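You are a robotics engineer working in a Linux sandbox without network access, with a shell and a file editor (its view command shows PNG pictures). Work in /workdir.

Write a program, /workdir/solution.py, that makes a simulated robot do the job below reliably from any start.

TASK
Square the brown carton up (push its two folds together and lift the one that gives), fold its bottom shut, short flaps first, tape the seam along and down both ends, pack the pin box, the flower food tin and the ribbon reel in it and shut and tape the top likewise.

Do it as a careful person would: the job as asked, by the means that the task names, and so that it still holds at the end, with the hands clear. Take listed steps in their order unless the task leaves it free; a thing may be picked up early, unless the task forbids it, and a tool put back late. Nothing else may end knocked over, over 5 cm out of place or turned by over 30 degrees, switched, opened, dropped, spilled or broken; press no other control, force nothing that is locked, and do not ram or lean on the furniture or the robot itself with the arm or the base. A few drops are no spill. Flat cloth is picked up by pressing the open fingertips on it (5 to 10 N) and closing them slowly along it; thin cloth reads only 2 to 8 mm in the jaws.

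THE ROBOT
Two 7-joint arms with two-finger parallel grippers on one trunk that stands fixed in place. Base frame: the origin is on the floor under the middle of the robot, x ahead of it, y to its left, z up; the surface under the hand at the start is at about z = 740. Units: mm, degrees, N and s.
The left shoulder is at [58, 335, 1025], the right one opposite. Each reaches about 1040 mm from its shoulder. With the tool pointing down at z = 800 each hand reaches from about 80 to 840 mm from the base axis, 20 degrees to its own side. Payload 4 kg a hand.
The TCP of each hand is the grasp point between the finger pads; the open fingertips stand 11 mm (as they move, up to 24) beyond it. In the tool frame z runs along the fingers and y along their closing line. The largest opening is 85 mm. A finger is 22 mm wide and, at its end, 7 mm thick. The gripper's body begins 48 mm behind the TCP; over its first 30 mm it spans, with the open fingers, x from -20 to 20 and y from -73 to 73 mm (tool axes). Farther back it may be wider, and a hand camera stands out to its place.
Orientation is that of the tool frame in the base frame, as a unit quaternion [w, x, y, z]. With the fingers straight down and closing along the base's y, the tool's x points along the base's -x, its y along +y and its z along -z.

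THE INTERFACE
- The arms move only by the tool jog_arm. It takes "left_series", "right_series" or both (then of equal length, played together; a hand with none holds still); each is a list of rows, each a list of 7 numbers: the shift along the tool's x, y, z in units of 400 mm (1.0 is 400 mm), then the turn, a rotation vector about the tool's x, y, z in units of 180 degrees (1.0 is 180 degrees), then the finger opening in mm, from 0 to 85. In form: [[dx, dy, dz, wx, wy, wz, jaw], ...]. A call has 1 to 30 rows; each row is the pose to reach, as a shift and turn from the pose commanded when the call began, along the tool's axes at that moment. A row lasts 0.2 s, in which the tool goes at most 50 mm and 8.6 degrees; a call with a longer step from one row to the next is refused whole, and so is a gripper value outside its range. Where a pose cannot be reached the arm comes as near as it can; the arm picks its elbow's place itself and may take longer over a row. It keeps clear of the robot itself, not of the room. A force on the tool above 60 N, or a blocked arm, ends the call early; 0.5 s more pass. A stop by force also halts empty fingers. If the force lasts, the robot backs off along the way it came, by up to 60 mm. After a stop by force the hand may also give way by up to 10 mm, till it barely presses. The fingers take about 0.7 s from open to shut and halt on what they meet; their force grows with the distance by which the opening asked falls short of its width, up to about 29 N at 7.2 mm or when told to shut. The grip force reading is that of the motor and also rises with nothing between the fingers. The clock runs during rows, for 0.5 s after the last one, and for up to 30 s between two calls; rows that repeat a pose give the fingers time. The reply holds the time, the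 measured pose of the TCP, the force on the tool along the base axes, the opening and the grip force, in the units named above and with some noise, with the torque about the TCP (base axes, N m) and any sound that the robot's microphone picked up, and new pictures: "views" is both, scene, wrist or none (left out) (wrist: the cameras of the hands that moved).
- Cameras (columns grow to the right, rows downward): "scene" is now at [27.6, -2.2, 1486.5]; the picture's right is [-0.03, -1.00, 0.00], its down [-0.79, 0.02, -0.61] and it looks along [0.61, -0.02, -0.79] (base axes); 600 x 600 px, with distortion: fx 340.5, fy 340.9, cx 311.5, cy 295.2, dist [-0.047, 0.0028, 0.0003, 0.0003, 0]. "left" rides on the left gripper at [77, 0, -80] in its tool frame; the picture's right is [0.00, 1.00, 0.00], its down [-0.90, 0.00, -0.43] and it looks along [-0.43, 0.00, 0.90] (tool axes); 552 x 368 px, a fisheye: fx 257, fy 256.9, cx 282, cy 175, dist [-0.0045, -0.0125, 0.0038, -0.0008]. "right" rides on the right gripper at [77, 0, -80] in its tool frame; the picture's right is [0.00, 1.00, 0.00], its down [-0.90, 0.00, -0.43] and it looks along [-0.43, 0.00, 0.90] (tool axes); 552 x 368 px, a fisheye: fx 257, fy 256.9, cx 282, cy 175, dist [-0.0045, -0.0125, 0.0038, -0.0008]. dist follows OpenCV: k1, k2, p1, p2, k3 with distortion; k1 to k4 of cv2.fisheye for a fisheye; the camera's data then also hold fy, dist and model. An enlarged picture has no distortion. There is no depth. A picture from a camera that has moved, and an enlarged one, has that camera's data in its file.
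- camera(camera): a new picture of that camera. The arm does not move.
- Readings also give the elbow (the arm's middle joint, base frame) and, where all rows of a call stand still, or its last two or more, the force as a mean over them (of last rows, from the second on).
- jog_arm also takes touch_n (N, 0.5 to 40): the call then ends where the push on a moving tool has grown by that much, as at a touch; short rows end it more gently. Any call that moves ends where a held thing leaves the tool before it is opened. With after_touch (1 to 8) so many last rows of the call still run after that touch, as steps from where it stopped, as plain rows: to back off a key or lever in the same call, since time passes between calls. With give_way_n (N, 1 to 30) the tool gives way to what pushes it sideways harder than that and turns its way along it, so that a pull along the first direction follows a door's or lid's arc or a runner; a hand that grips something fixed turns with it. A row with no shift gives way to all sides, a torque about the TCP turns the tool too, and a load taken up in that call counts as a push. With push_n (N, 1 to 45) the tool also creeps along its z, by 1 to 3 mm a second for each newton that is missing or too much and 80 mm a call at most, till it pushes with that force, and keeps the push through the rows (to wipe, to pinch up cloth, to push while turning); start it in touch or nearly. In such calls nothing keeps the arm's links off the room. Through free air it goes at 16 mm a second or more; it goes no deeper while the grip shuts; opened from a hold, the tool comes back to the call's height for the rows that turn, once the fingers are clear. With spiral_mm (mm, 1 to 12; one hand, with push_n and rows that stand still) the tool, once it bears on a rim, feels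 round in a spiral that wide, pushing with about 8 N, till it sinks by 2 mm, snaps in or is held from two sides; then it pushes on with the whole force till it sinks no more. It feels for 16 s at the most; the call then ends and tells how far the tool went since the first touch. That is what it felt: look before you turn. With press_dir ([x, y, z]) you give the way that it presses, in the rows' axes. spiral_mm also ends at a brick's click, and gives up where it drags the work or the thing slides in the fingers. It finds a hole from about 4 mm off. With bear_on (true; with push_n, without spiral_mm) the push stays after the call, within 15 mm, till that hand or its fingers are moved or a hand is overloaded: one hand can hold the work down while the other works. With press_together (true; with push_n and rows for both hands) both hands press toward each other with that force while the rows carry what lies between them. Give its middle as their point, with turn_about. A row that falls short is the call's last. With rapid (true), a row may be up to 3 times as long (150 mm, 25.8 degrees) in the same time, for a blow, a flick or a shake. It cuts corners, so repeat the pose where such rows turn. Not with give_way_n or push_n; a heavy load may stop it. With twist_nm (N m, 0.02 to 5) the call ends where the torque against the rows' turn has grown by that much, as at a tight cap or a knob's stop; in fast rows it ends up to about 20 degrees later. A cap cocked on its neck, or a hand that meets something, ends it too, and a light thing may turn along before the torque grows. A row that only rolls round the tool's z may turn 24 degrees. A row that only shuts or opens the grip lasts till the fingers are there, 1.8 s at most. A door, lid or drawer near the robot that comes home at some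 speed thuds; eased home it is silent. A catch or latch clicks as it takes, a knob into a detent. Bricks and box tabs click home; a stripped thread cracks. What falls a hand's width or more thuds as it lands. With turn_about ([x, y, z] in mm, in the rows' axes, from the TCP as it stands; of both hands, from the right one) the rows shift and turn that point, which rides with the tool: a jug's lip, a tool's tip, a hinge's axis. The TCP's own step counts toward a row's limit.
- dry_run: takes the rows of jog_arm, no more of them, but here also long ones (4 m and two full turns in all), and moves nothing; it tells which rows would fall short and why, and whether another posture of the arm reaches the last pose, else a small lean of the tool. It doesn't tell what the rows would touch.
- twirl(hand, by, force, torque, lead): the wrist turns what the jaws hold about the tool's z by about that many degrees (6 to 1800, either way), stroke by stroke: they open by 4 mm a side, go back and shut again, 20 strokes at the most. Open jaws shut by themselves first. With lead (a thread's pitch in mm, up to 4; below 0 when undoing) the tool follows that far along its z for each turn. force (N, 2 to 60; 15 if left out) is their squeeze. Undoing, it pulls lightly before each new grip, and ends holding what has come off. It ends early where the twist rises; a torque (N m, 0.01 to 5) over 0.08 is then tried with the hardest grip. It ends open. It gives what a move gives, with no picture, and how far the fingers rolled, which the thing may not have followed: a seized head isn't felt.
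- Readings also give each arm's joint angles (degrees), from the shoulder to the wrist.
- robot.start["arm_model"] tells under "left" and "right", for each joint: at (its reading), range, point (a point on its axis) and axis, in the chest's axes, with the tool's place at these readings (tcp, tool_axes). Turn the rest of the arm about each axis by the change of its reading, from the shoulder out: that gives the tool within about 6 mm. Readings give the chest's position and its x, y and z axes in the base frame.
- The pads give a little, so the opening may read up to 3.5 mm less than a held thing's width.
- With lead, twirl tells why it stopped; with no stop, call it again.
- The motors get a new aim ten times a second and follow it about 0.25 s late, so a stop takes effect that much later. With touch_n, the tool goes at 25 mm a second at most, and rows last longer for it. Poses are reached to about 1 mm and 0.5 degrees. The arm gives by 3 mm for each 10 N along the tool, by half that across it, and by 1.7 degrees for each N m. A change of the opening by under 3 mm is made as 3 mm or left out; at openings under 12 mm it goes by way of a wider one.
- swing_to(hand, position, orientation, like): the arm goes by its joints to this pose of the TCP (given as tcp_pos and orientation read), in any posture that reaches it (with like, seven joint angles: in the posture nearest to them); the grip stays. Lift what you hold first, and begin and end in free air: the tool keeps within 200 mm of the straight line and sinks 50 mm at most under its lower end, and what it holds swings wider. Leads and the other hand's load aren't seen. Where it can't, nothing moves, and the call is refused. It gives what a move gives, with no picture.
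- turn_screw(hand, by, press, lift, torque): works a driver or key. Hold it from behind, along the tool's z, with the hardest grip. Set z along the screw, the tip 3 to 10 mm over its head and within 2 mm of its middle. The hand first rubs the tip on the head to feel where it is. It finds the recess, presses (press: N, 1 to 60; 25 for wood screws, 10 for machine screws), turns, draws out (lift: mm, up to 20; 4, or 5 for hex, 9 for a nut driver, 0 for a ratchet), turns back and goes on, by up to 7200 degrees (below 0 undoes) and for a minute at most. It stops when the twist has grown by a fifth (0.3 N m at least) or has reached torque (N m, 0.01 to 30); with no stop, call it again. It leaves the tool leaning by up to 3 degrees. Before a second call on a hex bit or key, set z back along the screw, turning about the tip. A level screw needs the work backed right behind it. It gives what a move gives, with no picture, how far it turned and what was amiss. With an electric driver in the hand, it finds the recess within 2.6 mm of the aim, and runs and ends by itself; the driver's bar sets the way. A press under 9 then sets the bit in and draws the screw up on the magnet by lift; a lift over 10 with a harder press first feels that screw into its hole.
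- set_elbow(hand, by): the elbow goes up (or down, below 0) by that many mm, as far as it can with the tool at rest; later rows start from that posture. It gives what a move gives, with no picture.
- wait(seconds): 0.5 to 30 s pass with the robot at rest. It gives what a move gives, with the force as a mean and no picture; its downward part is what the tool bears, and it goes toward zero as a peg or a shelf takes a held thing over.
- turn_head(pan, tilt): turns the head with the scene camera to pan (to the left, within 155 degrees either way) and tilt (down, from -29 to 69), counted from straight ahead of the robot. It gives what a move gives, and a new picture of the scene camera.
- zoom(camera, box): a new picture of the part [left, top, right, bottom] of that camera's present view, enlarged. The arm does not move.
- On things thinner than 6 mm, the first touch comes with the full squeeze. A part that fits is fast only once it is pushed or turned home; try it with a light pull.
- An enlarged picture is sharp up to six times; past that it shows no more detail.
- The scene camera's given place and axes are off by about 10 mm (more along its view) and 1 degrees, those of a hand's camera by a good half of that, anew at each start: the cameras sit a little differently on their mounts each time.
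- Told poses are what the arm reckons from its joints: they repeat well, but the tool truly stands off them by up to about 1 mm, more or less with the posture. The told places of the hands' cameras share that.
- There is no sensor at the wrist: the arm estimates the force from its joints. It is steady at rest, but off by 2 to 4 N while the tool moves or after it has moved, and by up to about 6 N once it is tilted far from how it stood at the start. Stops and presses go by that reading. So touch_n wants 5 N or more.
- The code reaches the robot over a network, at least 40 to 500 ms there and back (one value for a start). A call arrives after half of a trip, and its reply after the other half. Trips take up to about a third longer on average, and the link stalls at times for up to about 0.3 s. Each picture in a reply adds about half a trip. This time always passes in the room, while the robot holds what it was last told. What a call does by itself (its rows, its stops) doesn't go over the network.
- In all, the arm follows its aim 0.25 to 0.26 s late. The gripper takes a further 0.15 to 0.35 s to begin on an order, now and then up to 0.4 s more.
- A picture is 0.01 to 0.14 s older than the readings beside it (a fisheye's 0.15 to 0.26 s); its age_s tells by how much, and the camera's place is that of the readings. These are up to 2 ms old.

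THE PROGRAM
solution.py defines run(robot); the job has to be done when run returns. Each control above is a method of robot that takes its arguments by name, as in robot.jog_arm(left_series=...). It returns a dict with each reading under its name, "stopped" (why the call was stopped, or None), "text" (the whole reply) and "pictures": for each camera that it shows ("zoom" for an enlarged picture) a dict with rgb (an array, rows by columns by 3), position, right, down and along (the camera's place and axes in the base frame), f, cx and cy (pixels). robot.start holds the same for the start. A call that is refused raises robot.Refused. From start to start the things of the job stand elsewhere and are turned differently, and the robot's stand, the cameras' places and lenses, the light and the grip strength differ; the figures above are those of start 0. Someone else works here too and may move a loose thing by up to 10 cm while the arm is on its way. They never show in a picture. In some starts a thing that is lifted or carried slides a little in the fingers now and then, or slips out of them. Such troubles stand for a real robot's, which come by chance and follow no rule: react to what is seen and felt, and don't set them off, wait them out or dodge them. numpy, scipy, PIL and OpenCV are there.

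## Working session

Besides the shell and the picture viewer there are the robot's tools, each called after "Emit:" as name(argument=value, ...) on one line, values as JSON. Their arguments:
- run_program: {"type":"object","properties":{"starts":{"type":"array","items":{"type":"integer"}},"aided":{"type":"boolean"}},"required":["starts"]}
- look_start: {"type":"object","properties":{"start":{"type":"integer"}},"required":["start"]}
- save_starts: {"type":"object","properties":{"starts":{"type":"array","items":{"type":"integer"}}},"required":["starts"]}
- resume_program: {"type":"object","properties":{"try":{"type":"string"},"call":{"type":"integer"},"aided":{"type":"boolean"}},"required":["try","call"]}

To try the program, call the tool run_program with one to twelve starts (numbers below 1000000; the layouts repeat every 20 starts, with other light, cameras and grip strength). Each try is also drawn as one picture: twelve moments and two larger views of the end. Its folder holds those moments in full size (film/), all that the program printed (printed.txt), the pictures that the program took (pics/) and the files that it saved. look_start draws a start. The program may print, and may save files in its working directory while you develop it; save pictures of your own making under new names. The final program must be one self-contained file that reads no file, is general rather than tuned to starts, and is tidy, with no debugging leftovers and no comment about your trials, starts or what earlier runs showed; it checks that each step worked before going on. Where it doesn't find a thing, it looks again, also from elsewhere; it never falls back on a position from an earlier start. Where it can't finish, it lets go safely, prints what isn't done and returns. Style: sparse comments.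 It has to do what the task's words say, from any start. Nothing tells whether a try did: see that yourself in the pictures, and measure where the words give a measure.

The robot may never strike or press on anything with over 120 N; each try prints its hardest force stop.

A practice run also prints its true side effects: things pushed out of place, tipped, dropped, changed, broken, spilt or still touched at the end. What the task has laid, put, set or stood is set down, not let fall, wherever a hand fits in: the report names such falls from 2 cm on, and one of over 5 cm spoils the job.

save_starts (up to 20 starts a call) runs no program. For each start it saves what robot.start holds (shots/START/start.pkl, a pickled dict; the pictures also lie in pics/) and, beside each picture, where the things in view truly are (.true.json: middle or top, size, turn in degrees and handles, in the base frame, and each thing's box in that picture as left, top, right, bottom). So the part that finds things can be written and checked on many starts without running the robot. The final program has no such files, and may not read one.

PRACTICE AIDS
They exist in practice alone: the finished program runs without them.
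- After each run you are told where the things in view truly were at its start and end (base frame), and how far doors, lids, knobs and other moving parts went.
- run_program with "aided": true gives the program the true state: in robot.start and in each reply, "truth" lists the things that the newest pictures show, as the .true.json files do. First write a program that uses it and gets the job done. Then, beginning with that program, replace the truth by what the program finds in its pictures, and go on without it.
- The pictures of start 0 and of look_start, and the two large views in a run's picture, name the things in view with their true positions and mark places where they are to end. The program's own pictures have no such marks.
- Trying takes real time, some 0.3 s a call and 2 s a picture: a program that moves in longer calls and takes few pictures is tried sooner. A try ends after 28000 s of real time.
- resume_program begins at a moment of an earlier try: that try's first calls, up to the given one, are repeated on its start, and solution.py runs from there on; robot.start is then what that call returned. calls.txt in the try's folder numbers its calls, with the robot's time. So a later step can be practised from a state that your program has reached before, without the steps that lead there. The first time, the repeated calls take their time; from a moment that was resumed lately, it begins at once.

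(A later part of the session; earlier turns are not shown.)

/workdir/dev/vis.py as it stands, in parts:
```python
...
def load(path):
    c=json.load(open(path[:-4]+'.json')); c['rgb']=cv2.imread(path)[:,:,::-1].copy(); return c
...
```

```bash
cd /workdir; ls; ls shots | head -50 | tr '\n' ' '; python3 - <<'EOF'
import json,glob
for s in range(20):
    f=glob.glob('/workdir/shots/%d/**/*scene*.true.json'%s,recursive=True)
    if not f: print(s,'none'); continue
    t=json.load(open(f[0])); t=t['things'] if isinstance(t,dict) else t
    o=[]
    for x in t:
        if 'centre' in x and any(k in x['name'] for k in ('pin','tin','reel','gun','leaflet')) or x['name']=='brown carton':
            o.append('%s(%d,%d,%d°)'%(x['name'].split()[-1],x['centre'][0],x['centre'][1],x.get('yaw',0)))
    print(s,' '.join(sorted(o)))
EOF
cat dev/vis.py; cat dev/inside.py; cat dev/mont.py
```

```text
dev
m.png
m2.png
pics
runs
shots
solution.py
start0
0 1 10 11 12 13 14 15 16 17 18 19 2 3 4 5 6 7 8 9 0 box(419,228,4°) carton(439,-25,-52°) gun(548,-420,3°) leaflet(883,-95,-89°) reel(563,179,-91°) tin(679,79,15°)
1 box(611,165,25°) carton(632,-116,-107°) gun(583,-467,24°) leaflet(890,-253,-96°) reel(517,134,102°) tin(639,52,-78°)
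2 box(639,122,135°) carton(565,-100,-99°) gun(536,-480,8°) leaflet(836,-218,-86°) reel(401,127,130°) tin(490,107,-126°)
3 box(744,79,94°) gun(676,-522,-1°) leaflet(883,-216,-93°) reel(423,131,137°) tin(567,114,166°)
4 box(610,143,65°) gun(565,-409,15°) leaflet(906,-133,-101°) reel(742,213,-147°) tin(467,168,-161°)
5 box(727,-40,148°) carton(517,-116,-70°) reel(460,128,172°) tin(593,137,49°)
6 box(654,214,95°) carton(445,37,-86°) reel(576,235,-167°) tin(455,216,-168°)
7 box(606,139,51°) carton(461,-122,-99°) gun(554,-464,14°) leaflet(787,-129,-89°) reel(386,126,124°) tin(494,133,37°)
8 box(662,96,66°) carton(493,-128,-101°) gun(566,-491,24°) reel(679,-22,-111°) tin(534,107,-9°)
9 box(618,125,-50°) carton(481,-47,-107°) gun(499,-430,12°) reel(374,197,-62°) tin(466,131,83°)
10 box(689,220,-55°) reel(433,223,64°) tin(578,237,-160°)
11 box(716,137,4°) carton(549,-88,-72°) gun(602,-517,29°) reel(479,129,-138°) tin(725,14,-149°)
12 box(633,124,15°) carton(496,-136,-103°) gun(574,-470,4°) reel(482,111,-47°) tin(606,38,119°)
13 box(368,156,-93°) carton(467,-98,6°) gun(536,-392,-5°) leaflet(811,-71,-83°) reel(456,149,-159°) tin(541,117,106°)
14 box(685,227,-97°) gun(572,-439,20°) leaflet(874,-41,-92°) reel(661,112,152°) tin(493,144,115°)
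15 box(534,169,-51°) carton(456,-83,-81°) gun(620,-481,2°) leaflet(833,-41,-96°) reel(377,152,-99°) tin(437,76,175°)
16 box(443,114,-156°) carton(511,-84,-83°) gun(515,-395,16°) leaflet(780,-33,-92°) reel(601,239,-6°) tin(543,85,-176°)
17 box(734,-28,145°) carton(499,-101,-78°) gun(659,-468,3°) reel(649,195,54°) tin(517,142,13°)
18 box(608,184,132°) carton(638,-35,-114°) gun(586,-401,1°) leaflet(887,-76,-96°) reel(436,92,-175°) tin(789,249,-75°)
19 box(477,153,134°) gun(576,-496,10°) reel(711,145,110°) tin(746,60,12°)
import sys,json,pickle,glob,time; sys.path.insert(0,'/workdir/dev')
from prog import *
import prog
np.set_printoptions(precision=1, suppress=True, linewidth=200)
def load(path):
    c=json.load(open(path[:-4]+'.json')); c['rgb']=cv2.imread(path)[:,:,::-1].copy(); return c
def q2m(q): return Rotation.from_quat(np.roll(q,-1)).as_matrix()
COL={PLAIN:(255,255,0),CARD:(0,255,0),TAPE:(0,255,255),RED:(255,0,255),BLUE:(0,128,255),GREEN:(0,0,255),DARK:(0,255,0),WHITE:(0,0,255)}
def draw(shot,pic,items,scale=1,im=None):
    if im is None: im=cv2.resize(shot['rgb'][:,:,::-1],None,fx=scale,fy=scale,interpolation=cv2.INTER_CUBIC)
    for model,place in items:
        pts,ac,a,b=visible_edges(model,(pic.eye-place.p)@place.R,4)
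        uv=(pic.project(pts@place.R.T+place.p)+.5)*scale-.5
        for p,x,y in zip(uv,a,b):
            if abs(p).max()<5000: cv2.circle(im,(int(round(p[0])),int(round(p[1]))),0 if scale<1.5 else 1,COL[max(x,y) if x!=y else PLAIN],-1)
    return im
def zl(run,n):
    d=pickle.load(open(glob.glob('/workdir/runs/%03d_*/z%02d.pkl'%(run,n))[0],'rb')); d['shot']['rgb']=cv2.imdecode(d['shot']['rgb'],1); return d
def st(run,i=None):
    fs=sorted(glob.glob('/workdir/runs/%03d_*/step_*.pkl'%run)); 
    if i is not None: fs=[f for f in fs if int(f.split('_')[-2])==i]
    return pickle.load(open(fs[-1],'rb'))
import sys,re,os; sys.path.insert(0,'/workdir/dev')
from vis import *
ims=[]
for run in sys.argv[1:]:
    S={int(f.split('_')[-2]):pickle.load(open(f,'rb')) for f in glob.glob('/workdir/runs/%s/step_*.pkl'%run)}
    if 11 not in S: continue
    shots=[d for d in (pickle.load(open(f,'rb')) for f in sorted(glob.glob('/workdir/runs/%s/z*.pkl'%run))) if d['camera']=='left'][:3]
    for k,d in enumerate(shots):
        s=S[9+k]; sh=d['shot']; sh['rgb']=cv2.imdecode(sh['rgb'],1); pic=Picture(sh,s['eyes']['white']); c=s['carton']; o=[]; items=[]
        for th in s['goods']:
            t0=time.time()
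            start=Place(at_height(c.place.p,TABLE+7.5+th.height/2),frame(Z,c.seam()))
            pl=pic.best(th.model,[pic.fit(th.model,start,90,th.symmetry/2)])
            tr=[v for n,v in d['truth'].items() if n.endswith(th.name) and 'centre' in v]
            o.append('%s %.2f @%s err %s'%(th.name[:4],pic.score(th.model,pl),((pl.p-c.place.p)@frame(Z,-c.seam()))[:2].round(),(pl.p-tr[0]['centre'])[:2].round() if tr else None)); items.append((th.model,pl))
        print(run,k,' | '.join(o)); ims.append(cv2.resize(draw(sh,pic,items),(330,330)))
cv2.imwrite('/workdir/m.png',np.vstack([np.hstack(ims[i:i+3]) for i in range(0,min(9,len(ims)),3)]))
import sys,cv2,numpy as np
def mont(files,cols,w,out='/workdir/m.png',label=True):
    ims=[]
    for f in files:
        im=cv2.imread(f) if isinstance(f,str) else f
        im=cv2.resize(im,(w,int(im.shape[0]*w/im.shape[1])),interpolation=cv2.INTER_AREA if im.shape[1]>w else cv2.INTER_CUBIC)
        if label and isinstance(f,str): cv2.putText(im,f.split('/')[-1][:-4],(3,13),0,.45,(0,255,255),1)
        ims.append(im)
    rows=[]
    for i in range(0,len(ims),cols):
        r=ims[i:i+cols]; H=max(x.shape[0] for x in r)
        r=[np.pad(x,((0,H-x.shape[0]),(0,0),(0,0))) for x in r]; r+=[np.zeros_like(r[0])]*(cols-len(r))
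        rows.append(np.hstack(r))
    cv2.imwrite(out,np.vstack(rows))
if __name__=='__main__': mont(sys.argv[3:],int(sys.argv[1]),int(sys.argv[2]))
```

```bash
cd /workdir; ls runs | tail -20; ls runs/044*/ | head -30; cat solution.py
```

```text
039_start16
040_start0
041_start0
041_start13
041_start16
042_start0
043_start0
044_start1
044_start13
044_start16
044_start19
044_start5
044_start9
045_start16
045_start4
045_start5
045_start7
045_start9
046_start5
047_start5
runs/044_start1/:
calls.txt
film
film.png
log.txt
moves.txt
pics
printed.txt
solution.py
step_00_1.2.pkl
step_01_9.6.pkl
step_02_17.4.pkl
step_03_155.4.pkl
step_04_180.6.pkl
step_05_223.4.pkl
step_06_266.6.pkl
step_07_406.0.pkl
step_08_453.9.pkl
step_09_494.0.pkl
step_10_533.8.pkl
step_11_573.8.pkl
step_12_612.0.pkl
step_13_653.9.pkl
step_14_799.2.pkl
step_15_802.2.pkl
v05_carton.jpg
v06_tape_gun.jpg
v07_pin_box.jpg
v08_ribbon_reel.jpg
v09_flower_food_tin.jpg
import sys; sys.path.insert(0,'/workdir/dev')
from harness import *
def run(robot):
    job,px=mid(robot,'045_start5',2); arms=job.arms; c=job.carton
    arms.aim['left']=arms.aim['left']._replace(jaw=70)
    c.place=Place(vec(537.7,-111.8,813.5),rot(Z,-85.6)); c.skew=35; c.reshape(); job.measure_skew()
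    u=c.place.R[:,0]; p0=c.place.p
    def rep(tag):
        job.eyes.look(p0,200); t=px.truth; f=true_frame(t); w=[t[k]['now'] if k!='back wall' else 180-t[k]['now'] for k in ('left wall','right wall','back wall') if k in t][:1]
        r=arms.pose('right'); l=arms.pose('left')
        print(tag,'z%02d'%px.n,'skew',w,'base',((vec(*t['brown carton']['centre'])-p0)@c.place.R)[0].round(1) if 'brown carton' in t else None,'R err',(r.p-arms.aim['right'].p)@c.place.R,'w %.1f/%.1f'%(r.jaw,arms.aim['right'].jaw),'FR',arms.force('right')@c.place.R,'FL',arms.force('left')@c.place.R)
    mv=arms.move; n=[0]
    def move(ways,**k):
        n[0]+=1
        if n[0]==6:
            w=ways['right']
            for a in range(0,len(w),3): mv({'right':w[a:a+3]},hold=2); rep('  part')
        else: mv(ways,**k); rep(n[0])
    arms.move=move
    job.bend_over()
```

```bash
cd /workdir/runs; grep -n -B6 -A3 "left the tool" 044_start5/moves.txt | cut -c1-330 | head -40; echo; grep -n -B5 -A2 "left the tool" 041_start16/moves.txt | cut -c1-330 | head -30; tail -25 044_start5/printed.txt | cut -c1-400
```

```text
14-[53.6] <genexpr>:968>push_folds:950 | l1 [528 10 813] F[-0.3 1.3 1.2] M[-16 -14 9] w70.5 q[21 47 -17 84 8 46 -132] | r1 [558 -375 818] F[0.8 0.4 0.1] M[10 13 25] w70.5 q[-28 46 -24 89 3 52 -77]
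15-[56.0] <genexpr>:968>push_folds:951 | l9 [528 9 768] F[-1.2 0.7 0.3] M[-15 -16 14] w70.5 q[22 51 -15 85 8 41 -132] | r9 [558 -373 773] F[0.3 0.5 -0.2] M[-5 1 23] w70.5 q[-28 51 -24 90 5 46 -78]
16-[57.0] <genexpr>:968>push_folds:953 | l2 [528 9 758] F[-0.8 0.1 0.6] M[-5 -11 12] w70.5 q[22 52 -15 85 8 40 -132] | r2 [558 -373 762] F[0.8 0.8 -0.6] M[-13 14 31] w70.5 q[-28 52 -23 90 5 45 -77]
17-[59.1] <genexpr>:968>push_folds:954 | l8 [531 -1 758] F[-4.3 23. 6.3] M[8 17 -39] w71.2 q[24 53 -14 82 8 42 -133] | r8 [558 -365 763] F[1.2 -22.5 -1.7] M[-20 -4 53] w70.9 q[-25 51 -22 92 5 44 -79]
18-[62.7] <genexpr>:968>push_folds:959 | l15 [531 0 758] F[-2.7 18.6 3.5] M[8 15 -35] w70.9 q[24 53 -14 82 8 42 -132] | r15 [558 -358 800] F[1.3 -16.6 2.2] M[-24 6 3] w70.9 q[-25 47 -23 91 4 48 -80]
19-[69.5] square:1016>open_up:970 | l29 [528 5 760] F[0.3 3.5 -2.8] M[-23 5 17] w70.5 q[2 55 -32 96 4 22 -118] | r29 [548 -235 895] F[-1. -2.6 10.3] M[17 7 7] w71.2 q[-14 37 -25 90 0 55 -92]
20:[71.4] square:1016>open_up:972 | r12 [553 -319 865] F[-0.4 1.3 -1.7] M[-21 20 15] w69.9 q[-23 41 -25 90 2 54 -83] !! stopped in row 8 (right hand): the held thing left the tool; the commanded pose is now the measured one
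21-[73.2] square:1016>open_up:972 | r6 [557 -352 826] F[-0.2 0.1 0.5] M[-7 5 1] w69.9 q[-26 45 -24 90 2 51 -79]
22-[75.3] square:1016>open_up:973 | r4 [561 -401 956] F[0.5 0.7 0.4] M[-34 8 9] w69.9 q[-31 37 -26 77 1 72 -76]
23-[81.5] bend_over:998>fly:611 | r15 [560 -371 908] F[1.9 0.9 -2.8] M[45 7 9] w27.9 q[-55 80 -61 64 -6 87 20]
24-[82.5] square:1018>bend_over:999 | r2 [559 -361 835] F[2.5 0.1 -1.1] M[16 -2 1] w27.9 q[-54 87 -60 63 -2 84 25]
25-[88.5] square:1018>bend_over:1000 | (l F[-0.3 7.4 1.4]) | r24 [548 -211 877] F[2.5 -10. 6.1] M[48 21 31] w61.9 q[-41 59 -56 90 1 52 6]
26:[90.6] square:1018>bend_over:1002 | r12 [547 -206 894] F[-0.1 0.2 -0.4] M[-9 -8 -3] w55.3 q[-28 45 -46 91 7 53 -8] !! stopped in row 5 (right hand): the held thing left the tool; the commanded pose is now the measured one
27-[93.0] square:1018>bend_over:1002 | r9 [547 -200 904] F[0.3 0.1 4.1] M[-2 -9 -2] w56.0 q[-4 38 -32 87 21 61 -28]
28-[94.9] square:1018>bend_over:1003 | l7 [520 119 950] F[-0.5 1.6 0. ] M[-22 6 7] w70.5 q[-19 34 -44 95 -2 48 -111]
29-[99.7] square:1018>bend_over:1004 | r21 [538 -102 857] F[-0.9 0.4 -0.3] M[2 -22 13] w55.3 q[8 44 -30 84 24 58 -40]
--
33-[118.1] stand_by:852>fly:611 | l24 [540 141 964] F[-1.1 0.3 -0.8] M[-5 -4 12] w70.5 q[3 35 -32 78 19 72 -126] | r24 [540 -399 965] F[0.6 -1.1 0. ] M[3 16 3] w55.3 q[-28 32 -32 84 18 69 -7]
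34-[119.6] bend_over:996>fly:611 | l4 [527 56 850] F[-1.2 0.6 -1.1] M[-6 -11 22] w70.5 q[-10 47 -42 97 8 34 -119]
35-[121.9] square:1018>bend_over:997 | l9 [527 45 760] F[-0.9 0.8 0.3] M[-5 -1 7] w70.5 q[-5 56 -37 99 12 23 -119]
36-[124.6] bend_over:998>fly:611 | r10 [554 -327 921] F[3.1 1.9 -0.2] M[14 21 42] w31.2 q[-53 71 -52 74 -16 79 26]
37-[125.6] square:1018>bend_over:999 | r2 [553 -317 848] F[0.2 0.8 -1.6] M[22 7 -17] w31.2 q[-51 78 -50 74 -13 74 30]
38-[131.6] square:1018>bend_over:1000 | (l F[-0.2 5. -0.3]) | r24 [543 -170 880] F[0.2 -3.8 8.1] M[17 21 -20] w56.4 q[-33 53 -46 93 -13 48 13]
39:[133.1] square:1018>bend_over:1002 | r12 [543 -170 887] F[0.6 -1. -0.7] M[16 27 -8] w54.3 q[-26 46 -41 93 -8 49 4] !! stopped in row 3 (right hand): the held thing left the tool; the commanded pose is now the measured one
40-[135.9] square:1018>bend_over:1002 | r11 [543 -163 903] F[-2.8 -1.4 2.9] M[6 -34 -19] w54.7 q[7 36 -20 85 14 61 -26]
41-[138.0] square:1018>bend_over:1003 | l7 [520 157 951] F[-0.5 0.7 -0.4] M[-26 -4 22] w70.5 q[-28 37 -52 96 4 50 -111]
42-[142.8] square:1018>bend_over:1004 | r21 [535 -66 863] F[-2.6 -2.4 11.6] M[0 -30 17] w56.0 q[19 43 -18 80 15 59 -36]
43:[143.7] square:1018>bend_over:1005 | r11 [537 -86 877] F[0.3 1. -0.4] M[-21 -13 -19] w54.0 q[16 41 -19 81 14 60 -34] !! stopped in row 3 (right hand): the held thing left the tool; the commanded pose is now the measured one
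44-[146.3] square:1018>bend_over:1005 | r10 [542 -168 906] F[0.1 0.4 2.3] M[4 12 -1] w54.0 q[7 36 -19 85 12 61 -25]
45-[147.7] square:1018>bend_over:1006 | r4 [542 -168 978] F[1. 0.6 -1.3] M[-23 -6 9] w54.0 q[7 32 -20 78 11 72 -23]
46-[153.2] stand_by:852>fly:611 | l25 [540 141 963] F[-0.5 -0.2 0.4] M[9 -3 11] w70.5 q[-13 55 -80 77 54 90 29] | r25 [539 -399 964] F[-0.6 -0.1 -2.2] M[-13 -6 22] w54.0 q[-33 34 -41 85 22 70 80]
--
106-[308.2] tape_far_end:1278>run_roller:1256 | (l F[-1.1 -1.4 16. ]) | r7 [666 -108 1045] F[10. 3.6 -5.8] M[78 -132 2] w22.0 q[-15 74 -22 52 -74 99 -62] !! heard: rip
107-[311.4] tape_far_end:1284>run_roller:1256 | (l F[-1.4 -1.3 16.2]) | r13 [656 -110 1082] F[8.9 3.6 -7.7] M[87 -91 -4] w22.4 q[-16 70 -23 55 -74 99 -60] !! heard: rip, rip
108-[317.3] lay_tape:1308>run_roller:1256 | (l F[-0.8 -1.4 15.7]) | r27 [591 -120 1110] F[2. 1.8 1.1] M[91 -5 -7] w22.0 q[-19 62 -24 68 -71 101 -40] !! heard: rip
109-[319.1] lay_tape:1310>run_roller:1256 | (l F[-0.9 -1.3 15.9]) | r6 [568 -125 1109] F[3.5 2.9 1.8] M[73 -18 14] w22.0 q[-21 60 -24 73 -70 101 -34]
110-[320.8] lay_tape:1310>run_roller:1256 | (l F[-0.9 -1.3 15.8]) | r6 [546 -128 1108] F[4.2 2.3 0.9] M[94 -18 34] w22.0 q[-22 58 -25 78 -68 101 -29] !! heard: rip
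111-[322.6] lay_tape:1310>run_roller:1256 | (l F[-0.9 -1.3 15.8]) | r6 [527 -132 1108] F[3.5 2.7 1.6] M[79 -28 4] w22.0 q[-24 57 -25 83 -68 101 -27] !! heard: rip
112:[324.2] lay_tape:1313>leave_lid:1269 | l10 [476 -127 972] F[0. 0.4 2.1] M[5 6 13] w56.0 q[28 61 -80 61 75 98 84] | (r F[3. 2.5 -4.6]) !! stopped in row 3 (left hand): the held thing left the tool; the commanded pose is now the measured one
113-[327.4] lay_tape:1313>leave_lid:1269 | l9 [477 50 996] F[0.1 -1.1 0.4] M[7 18 5] w56.0 q[-1 54 -91 89 68 94 82] | (r F[2.5 2. -4.1])

6-[33.5] pick:1366>fly:597 | l2 [541 85 823] F[0.4 1.6 -1.5] M[-24 28 1] w74.3 q[24 43 -15 91 30 46 -85]
7-[36.3] set_aside:862>pick:1367 | l11 [541 84 767] F[-0.7 -0.6 -0.7] M[10 5 9] w74.3 q[26 48 -12 93 32 39 -89]
8-[38.2] pick:1370>grip:603 | l1 [542 84 768] F[-0.2 -0.8 -1.7] M[16 4 -1] w50.4 q[26 48 -12 93 32 39 -88]
9-[39.4] set_aside:862>pick:1373 | l3 [542 84 798] F[-0.6 0.7 -3.7] M[-28 -2 -9] w50.4 q[24 45 -14 92 32 43 -88]
10-[40.5] arrange:849>set_aside:865 | l2 [542 84 858] F[-0.3 0.6 -3.1] M[-14 13 -17] w50.4 q[23 40 -17 89 28 51 -83]
11:[42.1] set_down:1182>fly:597 | l4 [494 225 839] F[2.1 -0.6 -2.1] M[16 34 -3] w32.3 q[8 31 -16 112 32 35 -77] !! stopped in row 4 (left hand): the held thing left the tool; the commanded pose is now the measured one
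Trying to tape the top: the tape does not cover the seam
Trying to tape the top: it slipped out of the fingers
Trying to tape the top: a pose is out of reach
Trying to tape the top: a pose is out of reach
Not done: step 13 tape the top
```

```bash
cd /workdir/runs; grep -n "left the tool" 044_start5/moves.txt | grep "right hand" | tail -2 | cut -c1-100; grep -n "slipped\|does not cover\|not where\|not to be" 044_start5/log.txt | cut -c1-220; awk -F'[][]' '$2>780' 044_start5/moves.txt | grep -B7 -A3 "thud\|take_gun.*left the tool" | cut -c1-260 | head -40; grep -B1 -A8 "^\[42.1\]" 041_start16/moves.txt | cut -c1-250 | head -5; ls 041_start16; grep -n "thud" */moves.txt | cut -c1-120
```

```text
43:[143.7] square:1018>bend_over:1005 | r11 [537 -86 877] F[0.3 1. -0.4] M[-21 -13 -19] w54.0 q[16 4
311:[843.5] right_gun:1228>fly:611 | l15 [478 113 1009] F[0.4 0.3 0.5] M[3 19 9] w0.0 q[-6 18 -24 99
97:   !! [817.1] ('the tape does not cover the seam',) @ attempt:1454 > tape:1360
98:Trying to tape the top: the tape does not cover the seam
102:   !! [843.5] ('it slipped out of the fingers',) @ attempt:1454 > tape:1348 > right_gun:1228 > fly:611 > move:592 > play:566
103:Trying to tape the top: it slipped out of the fingers
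105:   !! [849.8] ('the tape gun is not where it was',) @ attempt:1453 > take_stock:1443 > locate:802
112:   !! [874.1] ('the tape gun is not where it was',) @ attempt:1453 > take_stock:1443 > locate:802
[826.8] park:747>fly:611 | l12 [429 340 1060] F[0. -0.8 0.5] M[19 9 12] w56.0 q[-4 9 -2 94 0 77 1] | r12 [430 -460 1060] F[-1.7 0.7 -1.1] M[-2 -29 18] w50.4 q[-54 17 -46 90 12 79 7]
[831.4] stand_by:852>fly:611 | l6 [512 140 960] F[-0.7 -0.2 0.6] M[11 -8 7] w56.0 q[18 29 -8 85 4 66 -26] | r6 [512 -402 961] F[-1.5 -0.2 -1. ] M[1 -12 -6] w50.4 q[-37 31 -43 90 22 67 -11]
[833.0] approach:842>fly:611 | r5 [651 -539 898] F[0.3 1.7 0. ] M[-21 -12 25] w50.4 q[-33 56 -37 54 30 79 7]
[834.7] tape:1346>take_gun:1188 | r2 [650 -539 834] F[-1.3 1.2 -0.8] M[-4 -22 9] w50.4 q[-34 59 -36 59 33 71 4]
[837.9] tape:1346>take_gun:1189 | r13 [650 -539 768] F[-0.1 0.9 -0.4] M[-19 14 15] w50.4 q[-34 64 -34 62 34 64 3]
[839.4] take_gun:1191>grip:617 | r1 [650 -539 768] F[-0.5 1. -0.1] M[-19 19 17] w22.0 q[-34 64 -34 62 34 64 3]
[841.9] tape:1346>take_gun:1195 | r9 [650 -539 1037] F[0. -0.3 -5.4] M[-12 14 4] w22.0 q[-28 52 -36 31 28 102 13]
[843.5] right_gun:1228>fly:611 | l15 [478 113 1009] F[0.4 0.3 0.5] M[3 19 9] w0.0 q[-6 18 -24 99 -19 53 19] | r15 [586 -478 1068] F[0.7 -0.6 -1.4] M[24 0 2] w0.0 q[-32 38 -36 55 21 93 -21] !! heard: thud // stopped in row 5 (right hand): the held thing left th
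[845.0] let_go:1430>grip:617 | l1 [478 112 1008] F[0.1 0.1 -0.1] M[2 10 15] w0.0 q[-6 19 -24 99 -19 53 19]
[845.7] let_go:1430>grip:617 | r1 [586 -478 1068] F[0.4 -0.1 -0.8] M[17 -4 -1] w0.0 q[-32 38 -37 55 21 93 -20]
[847.1] attempt:1451>let_go:1432 | l4 [478 112 1060] F[-0.3 0.8 -0.5] M[-7 1 27] w0.0 q[-6 16 -24 93 -18 62 16] | r4 [586 -479 1088] F[-0.2 1.2 -1.4] M[-11 -21 -7] w0.0 q[-31 38 -36 51 21 96 -20]
[40.5] arrange:849>set_aside:865 | l2 [542 84 858] F[-0.3 0.6 -3.1] M[-14 13 -17] w50.4 q[23 40 -17 89 28 51 -83]
[42.1] set_down:1182>fly:597 | l4 [494 225 839] F[2.1 -0.6 -2.1] M[16 34 -3] w32.3 q[8 31 -16 112 32 35 -77] !! stopped in row 4 (left hand): the held thing left the tool; the commanded pose is now the measured one
calls.txt
film
film.png
moves.txt
pics
printed.txt
solution.py
step_00_1.3.pkl
step_01_9.5.pkl
step_02_16.9.pkl
v05_carton.jpg
v06_tape_gun.jpg
v07_pin_box.jpg
v08_ribbon_reel.jpg
v09_flower_food_tin.jpg
v10_flower_food_tin.jpg
v11_flower_food_tin.jpg
z01.pkl
z02.pkl
z03.pkl
z04.pkl
z05.pkl
z06.pkl
z07.pkl
z08.pkl
z09.pkl
z10.pkl
z11.pkl
044_start5/moves.txt:311:[843.5] right_gun:1228>fly:611 | l15 [478 113 1009] F[0.4 0.3 0.5] M[3 19 9] w0.0 q[-6 18 -24 9
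```

```bash
cd /workdir/runs; for r in 044_start1 044_start13 044_start16; do echo $r; grep -E "pack:1[0-9]+( |>shift)|>pack:" $r/moves.txt | sed -E 's/ q\[[^]]*\]//; s/attempt:[0-9]+>//; s/; the commanded.*//' | cut -c1-170; done | head -70; grep -n "42\.1" 041_start16/calls.txt
```

```text
044_start1
[471.4] pack:1400 | l6 [598 136 970] F[0.2 -0.6 0. ] M[12 23 -14] w49.3
[475.5] pack:1403 | l3 [463 -134 935] F[-0.2 -1.4 0.4] M[35 7 7] w49.3
[482.1] pack:1404 | l30 [464 -134 787] F[0.5 -0.8 -1.3] M[18 1 2] w49.3
[484.1] pack:1409 | l7 [454 -134 778] F[-0.3 -1.1 -0.7] M[22 10 -3] w49.3
[485.1] pack:1411 | l2 [454 -134 775] F[0.2 0.4 1.7] M[10 14 4] w49.3
[488.1] pack:1414 | l6 [454 -134 820] F[1.5 -1.3 0.9] M[3 19 -2] w57.2
[490.9] pack:1415 | l11 [463 -134 975] F[0.2 -0.7 -0.4] M[11 23 -22] w57.2
[512.1] pack:1400 | l6 [520 107 971] F[1. 0.2 -0.4] M[-2 18 -16] w53.7
[516.4] pack:1403 | l3 [573 -136 934] F[0.4 1. -0.3] M[-1 11 -6] w53.7
[523.0] pack:1404 | l30 [573 -136 786] F[1. -0.1 -0.6] M[23 11 0] w53.7
[524.8] pack:1409 | l6 [580 -137 777] F[-1. 0.1 0.1] M[-7 -1 -4] w53.7
[525.8] pack:1411 | l2 [580 -137 775] F[-0.3 0.7 1.5] M[-7 17 4] w53.7
[528.8] pack:1414 | l6 [580 -137 819] F[0.8 0.3 1.1] M[11 13 -13] w61.2
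[531.6] pack:1415 | l11 [573 -137 975] F[0.4 -0.1 0.5] M[22 11 -11] w61.2
[553.0] pack:1400 | l6 [625 32 970] F[0.5 -1. -0.6] M[13 12 -22] w50.8
[557.0] pack:1403 | l3 [522 -135 935] F[0.3 0.4 -0.2] M[-1 7 -5] w50.8
[563.6] pack:1404 | l30 [522 -135 786] F[1.2 0.2 -0.5] M[-11 8 -21] w50.8
[565.0] pack:1409 | l4 [522 -135 778] F[0.2 0.1 0.2] M[1 8 3] w50.8
[566.0] pack:1411 | l2 [522 -135 775] F[0. 1. 3.5] M[-2 4 -3] w50.8
[568.8] pack:1414 | l6 [522 -136 819] F[1.6 0.9 1.4] M[6 39 -14] w59.6
[571.6] pack:1415 | l11 [522 -135 975] F[0.8 1.1 0.2] M[-8 5 -3] w59.6
044_start13
[536.9] pack:1400 | l6 [373 131 964] F[1.7 -0.7 -0.8] M[3 30 -6] w49.2
[542.5] pack:1403 | l3 [440 -133 928] F[1.3 -1.3 1.4] M[0 24 -6] w49.2
[549.3] pack:1404 | l30 [439 -132 779] F[1. -0.6 1. ] M[-1 -10 0] w49.2
[551.4] pack:1409 | l7 [430 -132 771] F[1.2 -0.8 0.7] M[25 25 8] w49.2
[552.7] pack:1411 | l2 [430 -133 771] F[1.3 -0.5 1.7] M[20 18 9] w49.2 !! stopped in row 2 (left hand): the force on the tool changed by as much as was asked
[556.0] pack:1414 | l6 [430 -132 816] F[1.2 -1.3 -0.9] M[8 12 -11] w57.2
[558.9] pack:1415 | l11 [442 -134 975] F[-0.2 -0.5 1.1] M[2 -19 -9] w57.2
[614.2] pack:1400 | l6 [398 96 970] F[2.1 -0.9 -0.4] M[3 15 0] w54.0
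[619.1] pack:1403 | l3 [548 -134 934] F[1.1 0.1 1.9] M[0 14 -17] w54.0
[625.8] pack:1404 | l30 [548 -134 786] F[1.2 0. 2.5] M[9 10 -7] w54.0
[627.8] pack:1409 | l6 [555 -134 777] F[-0.4 -0.1 1.4] M[-7 9 -11] w54.0
[628.9] pack:1411 | l2 [555 -134 775] F[0. 0.5 4.3] M[6 8 -7] w54.0
[632.1] pack:1414 | l6 [555 -134 819] F[1. -1.1 -0.7] M[4 1 -17] w61.6
[635.0] pack:1415 | l11 [547 -134 975] F[1.8 -1.9 0.1] M[4 8 -21] w61.2
[659.7] pack:1400 | l6 [536 176 971] F[1.1 -0.1 -0.1] M[0 24 -28] w50.8
[666.0] pack:1403 | l3 [498 -134 936] F[1.8 -1.5 1. ] M[-7 17 -1] w50.8
[672.8] pack:1404 | l30 [498 -134 786] F[0.4 0.4 0.3] M[2 14 -12] w50.8
[674.3] pack:1409 | l4 [498 -133 778] F[0. -0.5 1.9] M[36 -5 -13] w50.8
[675.4] pack:1411 | l2 [498 -133 775] F[-1. -0.6 3.9] M[35 -20 -15] w50.8
[678.6] pack:1414 | l6 [498 -133 819] F[0.5 -0.9 0.2] M[11 -11 5] w59.6
[681.7] pack:1415 | l11 [498 -134 975] F[0.2 0.5 -0.1] M[-23 12 -25] w59.6
044_start16
[513.2] pack:1400 | l6 [369 108 971] F[-0.8 1.8 -0.1] M[-35 10 9] w49.1
[517.3] pack:1403 | l3 [426 -132 934] F[0.9 1. -0.5] M[-32 32 -3] w49.1
[524.0] pack:1404 | l30 [426 -132 786] F[-0.5 2.5 0.5] M[-44 -3 23] w49.1
[526.0] pack:1409 | l7 [418 -132 779] F[0.5 0.3 4.2] M[-37 -24 14] w49.1
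[527.3] pack:1411 | l2 [417 -132 779] F[-0.6 1.1 2.2] M[-26 -16 13] w49.1 !! stopped in row 2 (left hand): the force on the tool changed by as much as was asked
[530.3] pack:1414 | l6 [417 -132 824] F[-0.3 2.1 -1.8] M[-36 13 -9] w57.5
[533.1] pack:1415 | l11 [426 -132 975] F[0.7 0.9 -1.5] M[-43 38 -2] w57.5
[555.0] pack:1400 | l6 [594 202 970] F[0.1 0.4 -1.9] M[-34 14 -9] w53.5
[559.4] pack:1403 | l3 [534 -136 934] F[0.6 0.6 0.6] M[-9 47 -5] w53.5
[566.8] pack:1404 | l30 [533 -136 787] F[0.5 0.7 -3. ] M[-11 7 -13] w53.5
[568.6] pack:1409 | l6 [541 -136 777] F[-0.7 0.8 -2.7] M[-54 9 0] w53.5
[569.6] pack:1411 | l2 [541 -136 773] F[-0.1 0.2 -1.4] M[-45 27 -4] w53.5
[573.8] pack:1414 | l6 [542 -136 818] F[0.4 1.2 -3.6] M[-31 0 -18] w61.1
[576.6] pack:1415 | l11 [535 -136 974] F[0.6 0.5 -2.2] M[-9 21 -12] w61.1
[597.7] pack:1400 | l6 [494 189 970] F[-0.5 1.2 -2.4] M[-27 -3 4] w50.8
[602.0] pack:1403 | l3 [484 -134 934] F[0.1 0.1 -2.1] M[-28 0 -7] w50.8
[608.6] pack:1404 | l30 [483 -134 786] F[1.1 -0.3 -1.9] M[-8 18 18] w50.8
[610.0] pack:1409 | l4 [483 -134 777] F[1.1 0.2 -1.6] M[-26 25 -4] w50.8
[611.0] pack:1411 | l2 [483 -134 774] F[0.5 -0.2 -0.4] M[-5 6 -7] w50.8
[613.9] pack:1414 | l6 [483 -134 819] F[1. 0.1 -2.6] M[-26 17 2] w59.6
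[616.7] pack:1415 | l11 [484 -134 974] F[0.7 0.4 -1.2] M[-18 26 3] w59.6
23:23 42.1 s jog_arm
```

```bash
cd /workdir/runs; awk -F'[][]' '$2>505 && $2<545' 044_start13/moves.txt | sed -E 's/attempt:[0-9]+>//' | cut -c1-420; echo; cat */moves.txt | grep -o '!!.*' | sed -E 's/[0-9]+(\.[0-9]+)?/N/g' | cut -c1-200 | sort | uniq -c | sort -rn | head -30
```

```text
[505.2] turn_up:1074>roll:1060 | l2 [486 -44 860] F[0.7 5.9 1.1] M[45 37 -32] w60.0 q[-20 105 -97 129 144 62 0] | r2 [490 -235 873] F[-2.4 -9.1 2.1] M[18 -12 -22] w57.6 q[-69 73 -67 131 43 -2 101]
[509.0] turn_up:1074>roll:1061 | l15 [484 -40 863] F[-1.8 6.7 1.9] M[-3 39 -61] w60.4 q[-14 106 -111 74 54 78 13] | r15 [494 -231 871] F[0.5 -9.3 0.1] M[-2 -28 -46] w61.6 q[-40 76 -61 74 4 83 60]
[510.7] turn_up:1074>roll:1063 | l5 [483 -40 798] F[-2. 8. 3.1] M[2 19 -23] w60.4 q[-14 111 -109 72 57 76 18] | r5 [495 -230 808] F[1.1 -9.2 -0.8] M[25 -11 -38] w61.6 q[-39 82 -58 72 7 80 64]
[512.9] turn_up:1074>roll:1064 | l4 [484 -41 789] F[-1.4 5.9 4.7] M[5 2 -12] w60.4 q[-14 112 -108 72 58 76 19] | r4 [494 -230 798] F[-1.8 -8.5 -0.2] M[41 -30 -57] w59.6 q[-38 83 -58 72 8 80 65]
[514.4] turn_up:1074>roll:1065 | l4 [485 -28 788] F[0.7 -0.5 1.4] M[30 19 -2] w59.6 q[-16 112 -108 73 57 76 19] | r4 [492 -240 798] F[-2.7 -2. 2. ] M[35 -19 -36] w59.2 q[-39 83 -57 71 8 82 66]
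[515.8] turn_up:1074>roll:1066 | l3 [485 32 848] F[1.3 -0.3 1. ] M[14 23 -22] w59.6 q[-22 108 -111 78 54 82 15] | r3 [492 -301 859] F[-3.4 -2.1 0.8] M[55 -26 -32] w59.2 q[-44 78 -59 68 6 91 65]
[518.4] stand_by:852>fly:611 | l9 [481 136 953] F[0.7 -0.8 1.6] M[-4 -4 -9] w59.6 q[-14 66 -100 89 65 100 11] | r9 [484 -406 964] F[-1.2 -0.7 1.6] M[40 -9 16] w59.2 q[-51 35 -65 96 34 70 68]
[522.8] park:747>fly:611 | l12 [429 341 1054] F[1. -0.8 0.5] M[17 17 -14] w59.6 q[-53 46 -102 94 44 97 -48] | r12 [430 -460 1063] F[-1.2 -1. 0.4] M[40 -21 17] w59.2 q[-55 16 -46 90 11 78 8]
[526.7] approach:842>fly:611 | l12 [365 160 862] F[0.8 -1.5 1.8] M[22 25 -14] w71.6 q[-28 36 -64 124 33 36 -142]
[528.7] pick:1374>fly:611 | l2 [365 160 816] F[0.4 -0.9 1.5] M[18 1 -20] w71.6 q[-22 40 -54 126 40 28 -146]
[531.6] pack:1390>pick:1375 | l11 [365 160 761] F[0.5 -1.3 2. ] M[20 14 -9] w71.6 q[-13 44 -40 129 50 17 -153]
[533.6] pick:1377>grip:617 | l1 [366 161 763] F[0.9 0.5 6.1] M[-2 -1 -10] w49.2 q[-13 44 -41 129 50 17 -152]
[534.9] pack:1390>pick:1381 | l3 [365 160 792] F[1.1 0. -0.5] M[-5 2 -16] w49.2 q[-18 42 -48 128 44 23 -148]
[536.9] pack:1400 | l6 [373 131 964] F[1.7 -0.7 -0.8] M[3 30 -6] w49.2 q[-33 31 -77 111 22 55 -138]
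[541.2] pack:1402>fly:611 | l12 [440 -134 962] F[0.2 0.3 -0.9] M[-11 7 5] w49.2 q[31 65 -69 35 45 106 -67]
[542.5] pack:1403 | l3 [440 -133 928] F[1.3 -1.3 1.4] M[0 24 -6] w49.2 q[28 67 -70 42 46 101 -69]

    116 !! heard: rip
     87 !! left joints allow a turn about the tool's z of: [N, -N] // right joints allow a turn about the tool's z of: [N, -N]
     51 !! heard: rip, rip
     36 !! stopped in row N (right hand): the held thing left the tool; the commanded pose is now the measured one
     30 !! stopped in row N (left hand): the held thing left the tool; the commanded pose is now the measured one
     27 !! right joints allow a turn about the tool's z of: [N, -N]
     19 !! heard: snap
     10 !! left hand out of reach, approached as far as the arm can: row N (row N: joint N at its end (N is at the shoulder); short by N mm and N degrees)
      7 !! heard: snap, rip
      3 !! stopped in row N (left hand): the force on the tool changed by as much as was asked; the commanded pose now lies on the row's line, as far along as the tool got
      3 !! right joints allow a turn about the tool's z of: [N, -N] // stopped in row N (right hand): the held thing left the tool; the commanded pose is now the measured one
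      3 !! left joints allow a turn about the tool's z of: [N, -N]
      3 !! heard: rip, rip, snap, rip
      2 !! left joints allow a turn about the tool's z of: [N, -N] // stopped in row N (right hand): the held thing left the tool; the commanded pose is now the measured one
      2 !! left joints allow a turn about the tool's z of: [N, -N] // right joints allow a turn about the tool's z of: [N, -N] // stopped in row N (left hand): the held thing left the tool; the commanded pose
      2 !! heard: snap, rip, rip
      1 !! right hand out of reach, approached as far as the arm can: row N (row N: joint N, N at its end (N is at the shoulder); short by N mm and N degrees)
      1 !! heard: thud // stopped in row N (right hand): the held thing left the tool; the commanded pose is now the measured one
      1 !! heard: rip, rip, rip
      1 !! heard: rip // stopped in row N (left hand): the held thing left the tool; the commanded pose is now the measured one
```

```bash
cd /workdir/runs; awk -F'[][]' '$2>470 && $2<505.5' 044_start13/moves.txt | sed -E 's/attempt:[0-9]+>//' | cut -c1-420;  echo; cat 04[345]*/moves.txt | grep 'left the tool' | sed -E 's/^\[[0-9.]+\] //; s/\|.*!!/ /; s/row [0-9]+//' | cut -c1-70 | sort | uniq -c | sort -rn | head -30
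```

```text
[471.8] stand_by:852>fly:611 | l12 [489 134 1005] F[0.7 -0.2 1. ] M[0 12 2] w55.6 q[-15 52 -88 81 52 94 23] | r12 [492 -407 1015] F[-0.5 -1.2 1.8] M[45 -15 2] w49.6 q[-51 34 -68 88 32 79 71]
[475.1] approach:842>fly:611 | l10 [453 26 917] F[2.6 1.1 4. ] M[39 28 -66] w59.6 q[-22 82 -89 145 149 72 -36] | r10 [518 -301 928] F[-3.1 -2.2 0.4] M[43 -12 -12] w60.8 q[-74 83 -88 108 32 41 116]
[477.3] turn_up:1074>roll:1054 | l2 [461 -18 856] F[1.7 0.8 3.8] M[40 37 -41] w59.6 q[-14 92 -80 140 162 76 -36] | r2 [511 -256 868] F[-3.5 -1.9 1. ] M[17 9 -7] w60.8 q[-71 86 -80 114 38 29 115]
[479.4] turn_up:1074>roll:1056 | l7 [466 -45 856] F[0.3 3.9 2.6] M[35 39 -44] w60.0 q[-10 91 -81 136 160 76 -36] | r7 [507 -230 867] F[-2.6 -6.9 2.4] M[15 -9 -29] w60.8 q[-68 84 -78 118 39 23 112]
[480.9] turn_up:1074>roll:1060 | l4 [466 -46 905] F[-0.7 5.8 1.1] M[29 22 -48] w60.0 q[-10 84 -87 136 151 75 -37] | r4 [506 -231 916] F[-3.7 -7.9 2.6] M[22 -26 -41] w60.8 q[-69 79 -83 118 35 26 109]
[485.2] turn_up:1074>roll:1061 | l18 [485 -40 907] F[-2. 7.3 3.9] M[4 34 -50] w60.8 q[-15 98 -105 74 45 74 14] | r18 [493 -231 915] F[0.8 -11.3 -2.2] M[38 -32 -59] w59.2 q[-40 72 -62 74 1 85 58]
[486.8] turn_up:1074>roll:1063 | l4 [485 -41 851] F[-0.8 6.7 6.2] M[20 3 -18] w60.8 q[-15 103 -103 74 47 72 18] | r4 [493 -230 859] F[-1.5 -7.4 0.2] M[36 -20 -40] w58.8 q[-39 76 -59 74 4 82 62]
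[488.3] turn_up:1074>roll:1064 | l4 [487 -41 841] F[1.8 4.5 6.9] M[38 6 -23] w60.4 q[-16 103 -102 74 48 72 18] | r4 [491 -230 850] F[-4.1 -10.4 5.4] M[34 -22 -25] w59.2 q[-39 78 -59 74 4 82 63]
[490.3] turn_up:1074>roll:1065 | l4 [485 -28 838] F[0.9 -0.7 2.3] M[40 7 -23] w59.6 q[-17 104 -102 75 48 73 18] | r4 [492 -241 849] F[-2. -2.5 2.5] M[17 -11 -18] w61.2 q[-40 78 -60 73 5 84 63]
[491.8] turn_up:1074>roll:1066 | l3 [486 32 899] F[-0.5 0.7 2.7] M[22 2 7] w59.6 q[-23 99 -106 78 44 78 16] | r3 [490 -301 910] F[-2.4 -1. 1.7] M[25 -22 -39] w61.2 q[-44 73 -61 68 3 94 63]
[494.4] stand_by:852>fly:611 | l9 [484 137 987] F[0.2 -1.3 0.8] M[16 -1 -19] w59.6 q[-15 60 -98 85 61 100 15] | r9 [486 -405 996] F[-0.5 0.2 1.2] M[32 -8 12] w61.2 q[-51 34 -67 91 32 75 70]
[496.6] stand_by:852>fly:611 | l1 [488 132 986] F[-0.3 -0.8 1.3] M[18 0 -18] w59.6 q[-14 60 -98 84 61 100 16] | r1 [491 -410 996] F[-1.8 -0.9 2. ] M[39 -22 13] w61.2 q[-51 34 -66 90 32 76 70]
[499.2] approach:842>fly:611 | l9 [488 28 899] F[0.7 -0.3 2.7] M[50 29 -35] w59.6 q[-33 99 -100 133 132 55 5] | r9 [487 -305 909] F[-4.5 -3.3 1.5] M[32 -25 9] w61.2 q[-82 79 -82 124 39 22 106]
[501.5] turn_up:1074>roll:1054 | l2 [486 -18 838] F[2.5 0.3 2.4] M[47 36 -51] w59.6 q[-26 108 -93 130 146 58 3] | r2 [488 -260 849] F[-4.2 -1.9 1. ] M[35 -17 -21] w61.2 q[-74 80 -68 128 45 5 105]
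[504.1] turn_up:1074>roll:1056 | l7 [487 -44 838] F[-0.2 7.9 2.7] M[41 21 -53] w60.0 q[-21 109 -94 128 147 60 2] | r7 [491 -235 850] F[-3.4 -8.9 2.8] M[23 -14 -32] w57.6 q[-68 76 -64 130 44 -4 103]
[505.2] turn_up:1074>roll:1060 | l2 [486 -44 860] F[0.7 5.9 1.1] M[45 37 -32] w60.0 q[-20 105 -97 129 144 62 0] | r2 [490 -235 873] F[-2.4 -9.1 2.1] M[18 -12 -22] w57.6 q[-69 73 -67 131 43 -2 101]

     12 lay_tape:1313>leave_lid:1269   stopped in  (left hand): the held thing
      8 square:1018>bend_over:1002   stopped in  (right hand): the held thing 
      6 square:1016>open_up:972   stopped in  (right hand): the held thing lef
      5 square:1018>bend_over:1005   stopped in  (right hand): the held thing 
      4 square:1027>open_up:984   stopped in  (right hand): the held thing lef
      4 lay_tape:1323>leave_lid:1269   stopped in  (left hand): the held thing
      2 square:1029>bend_over:1017   stopped in  (right hand): the held thing 
      2 square:1027>open_up:982   stopped in  (left hand): the held thing left
      2 lay_tape:1301>leave_lid:1247   stopped in  (left hand): the held thing
      2 lay_tape:1291>leave_lid:1247   stopped in  (left hand): the held thing
      1 square:1029>bend_over:1015   stopped in  (right hand): the held thing 
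      1 right_gun:1228>fly:611   heard: thud // stopped in  (right hand): the 
      1 lay_tape:1313>leave_lid:1269   heard: rip // stopped in  (left hand): 
      1 <genexpr>:980>push_folds:971   stopped in  (left hand): the held thing
      1 <genexpr>:968>push_folds:959   stopped in  (left hand): the held thing
```

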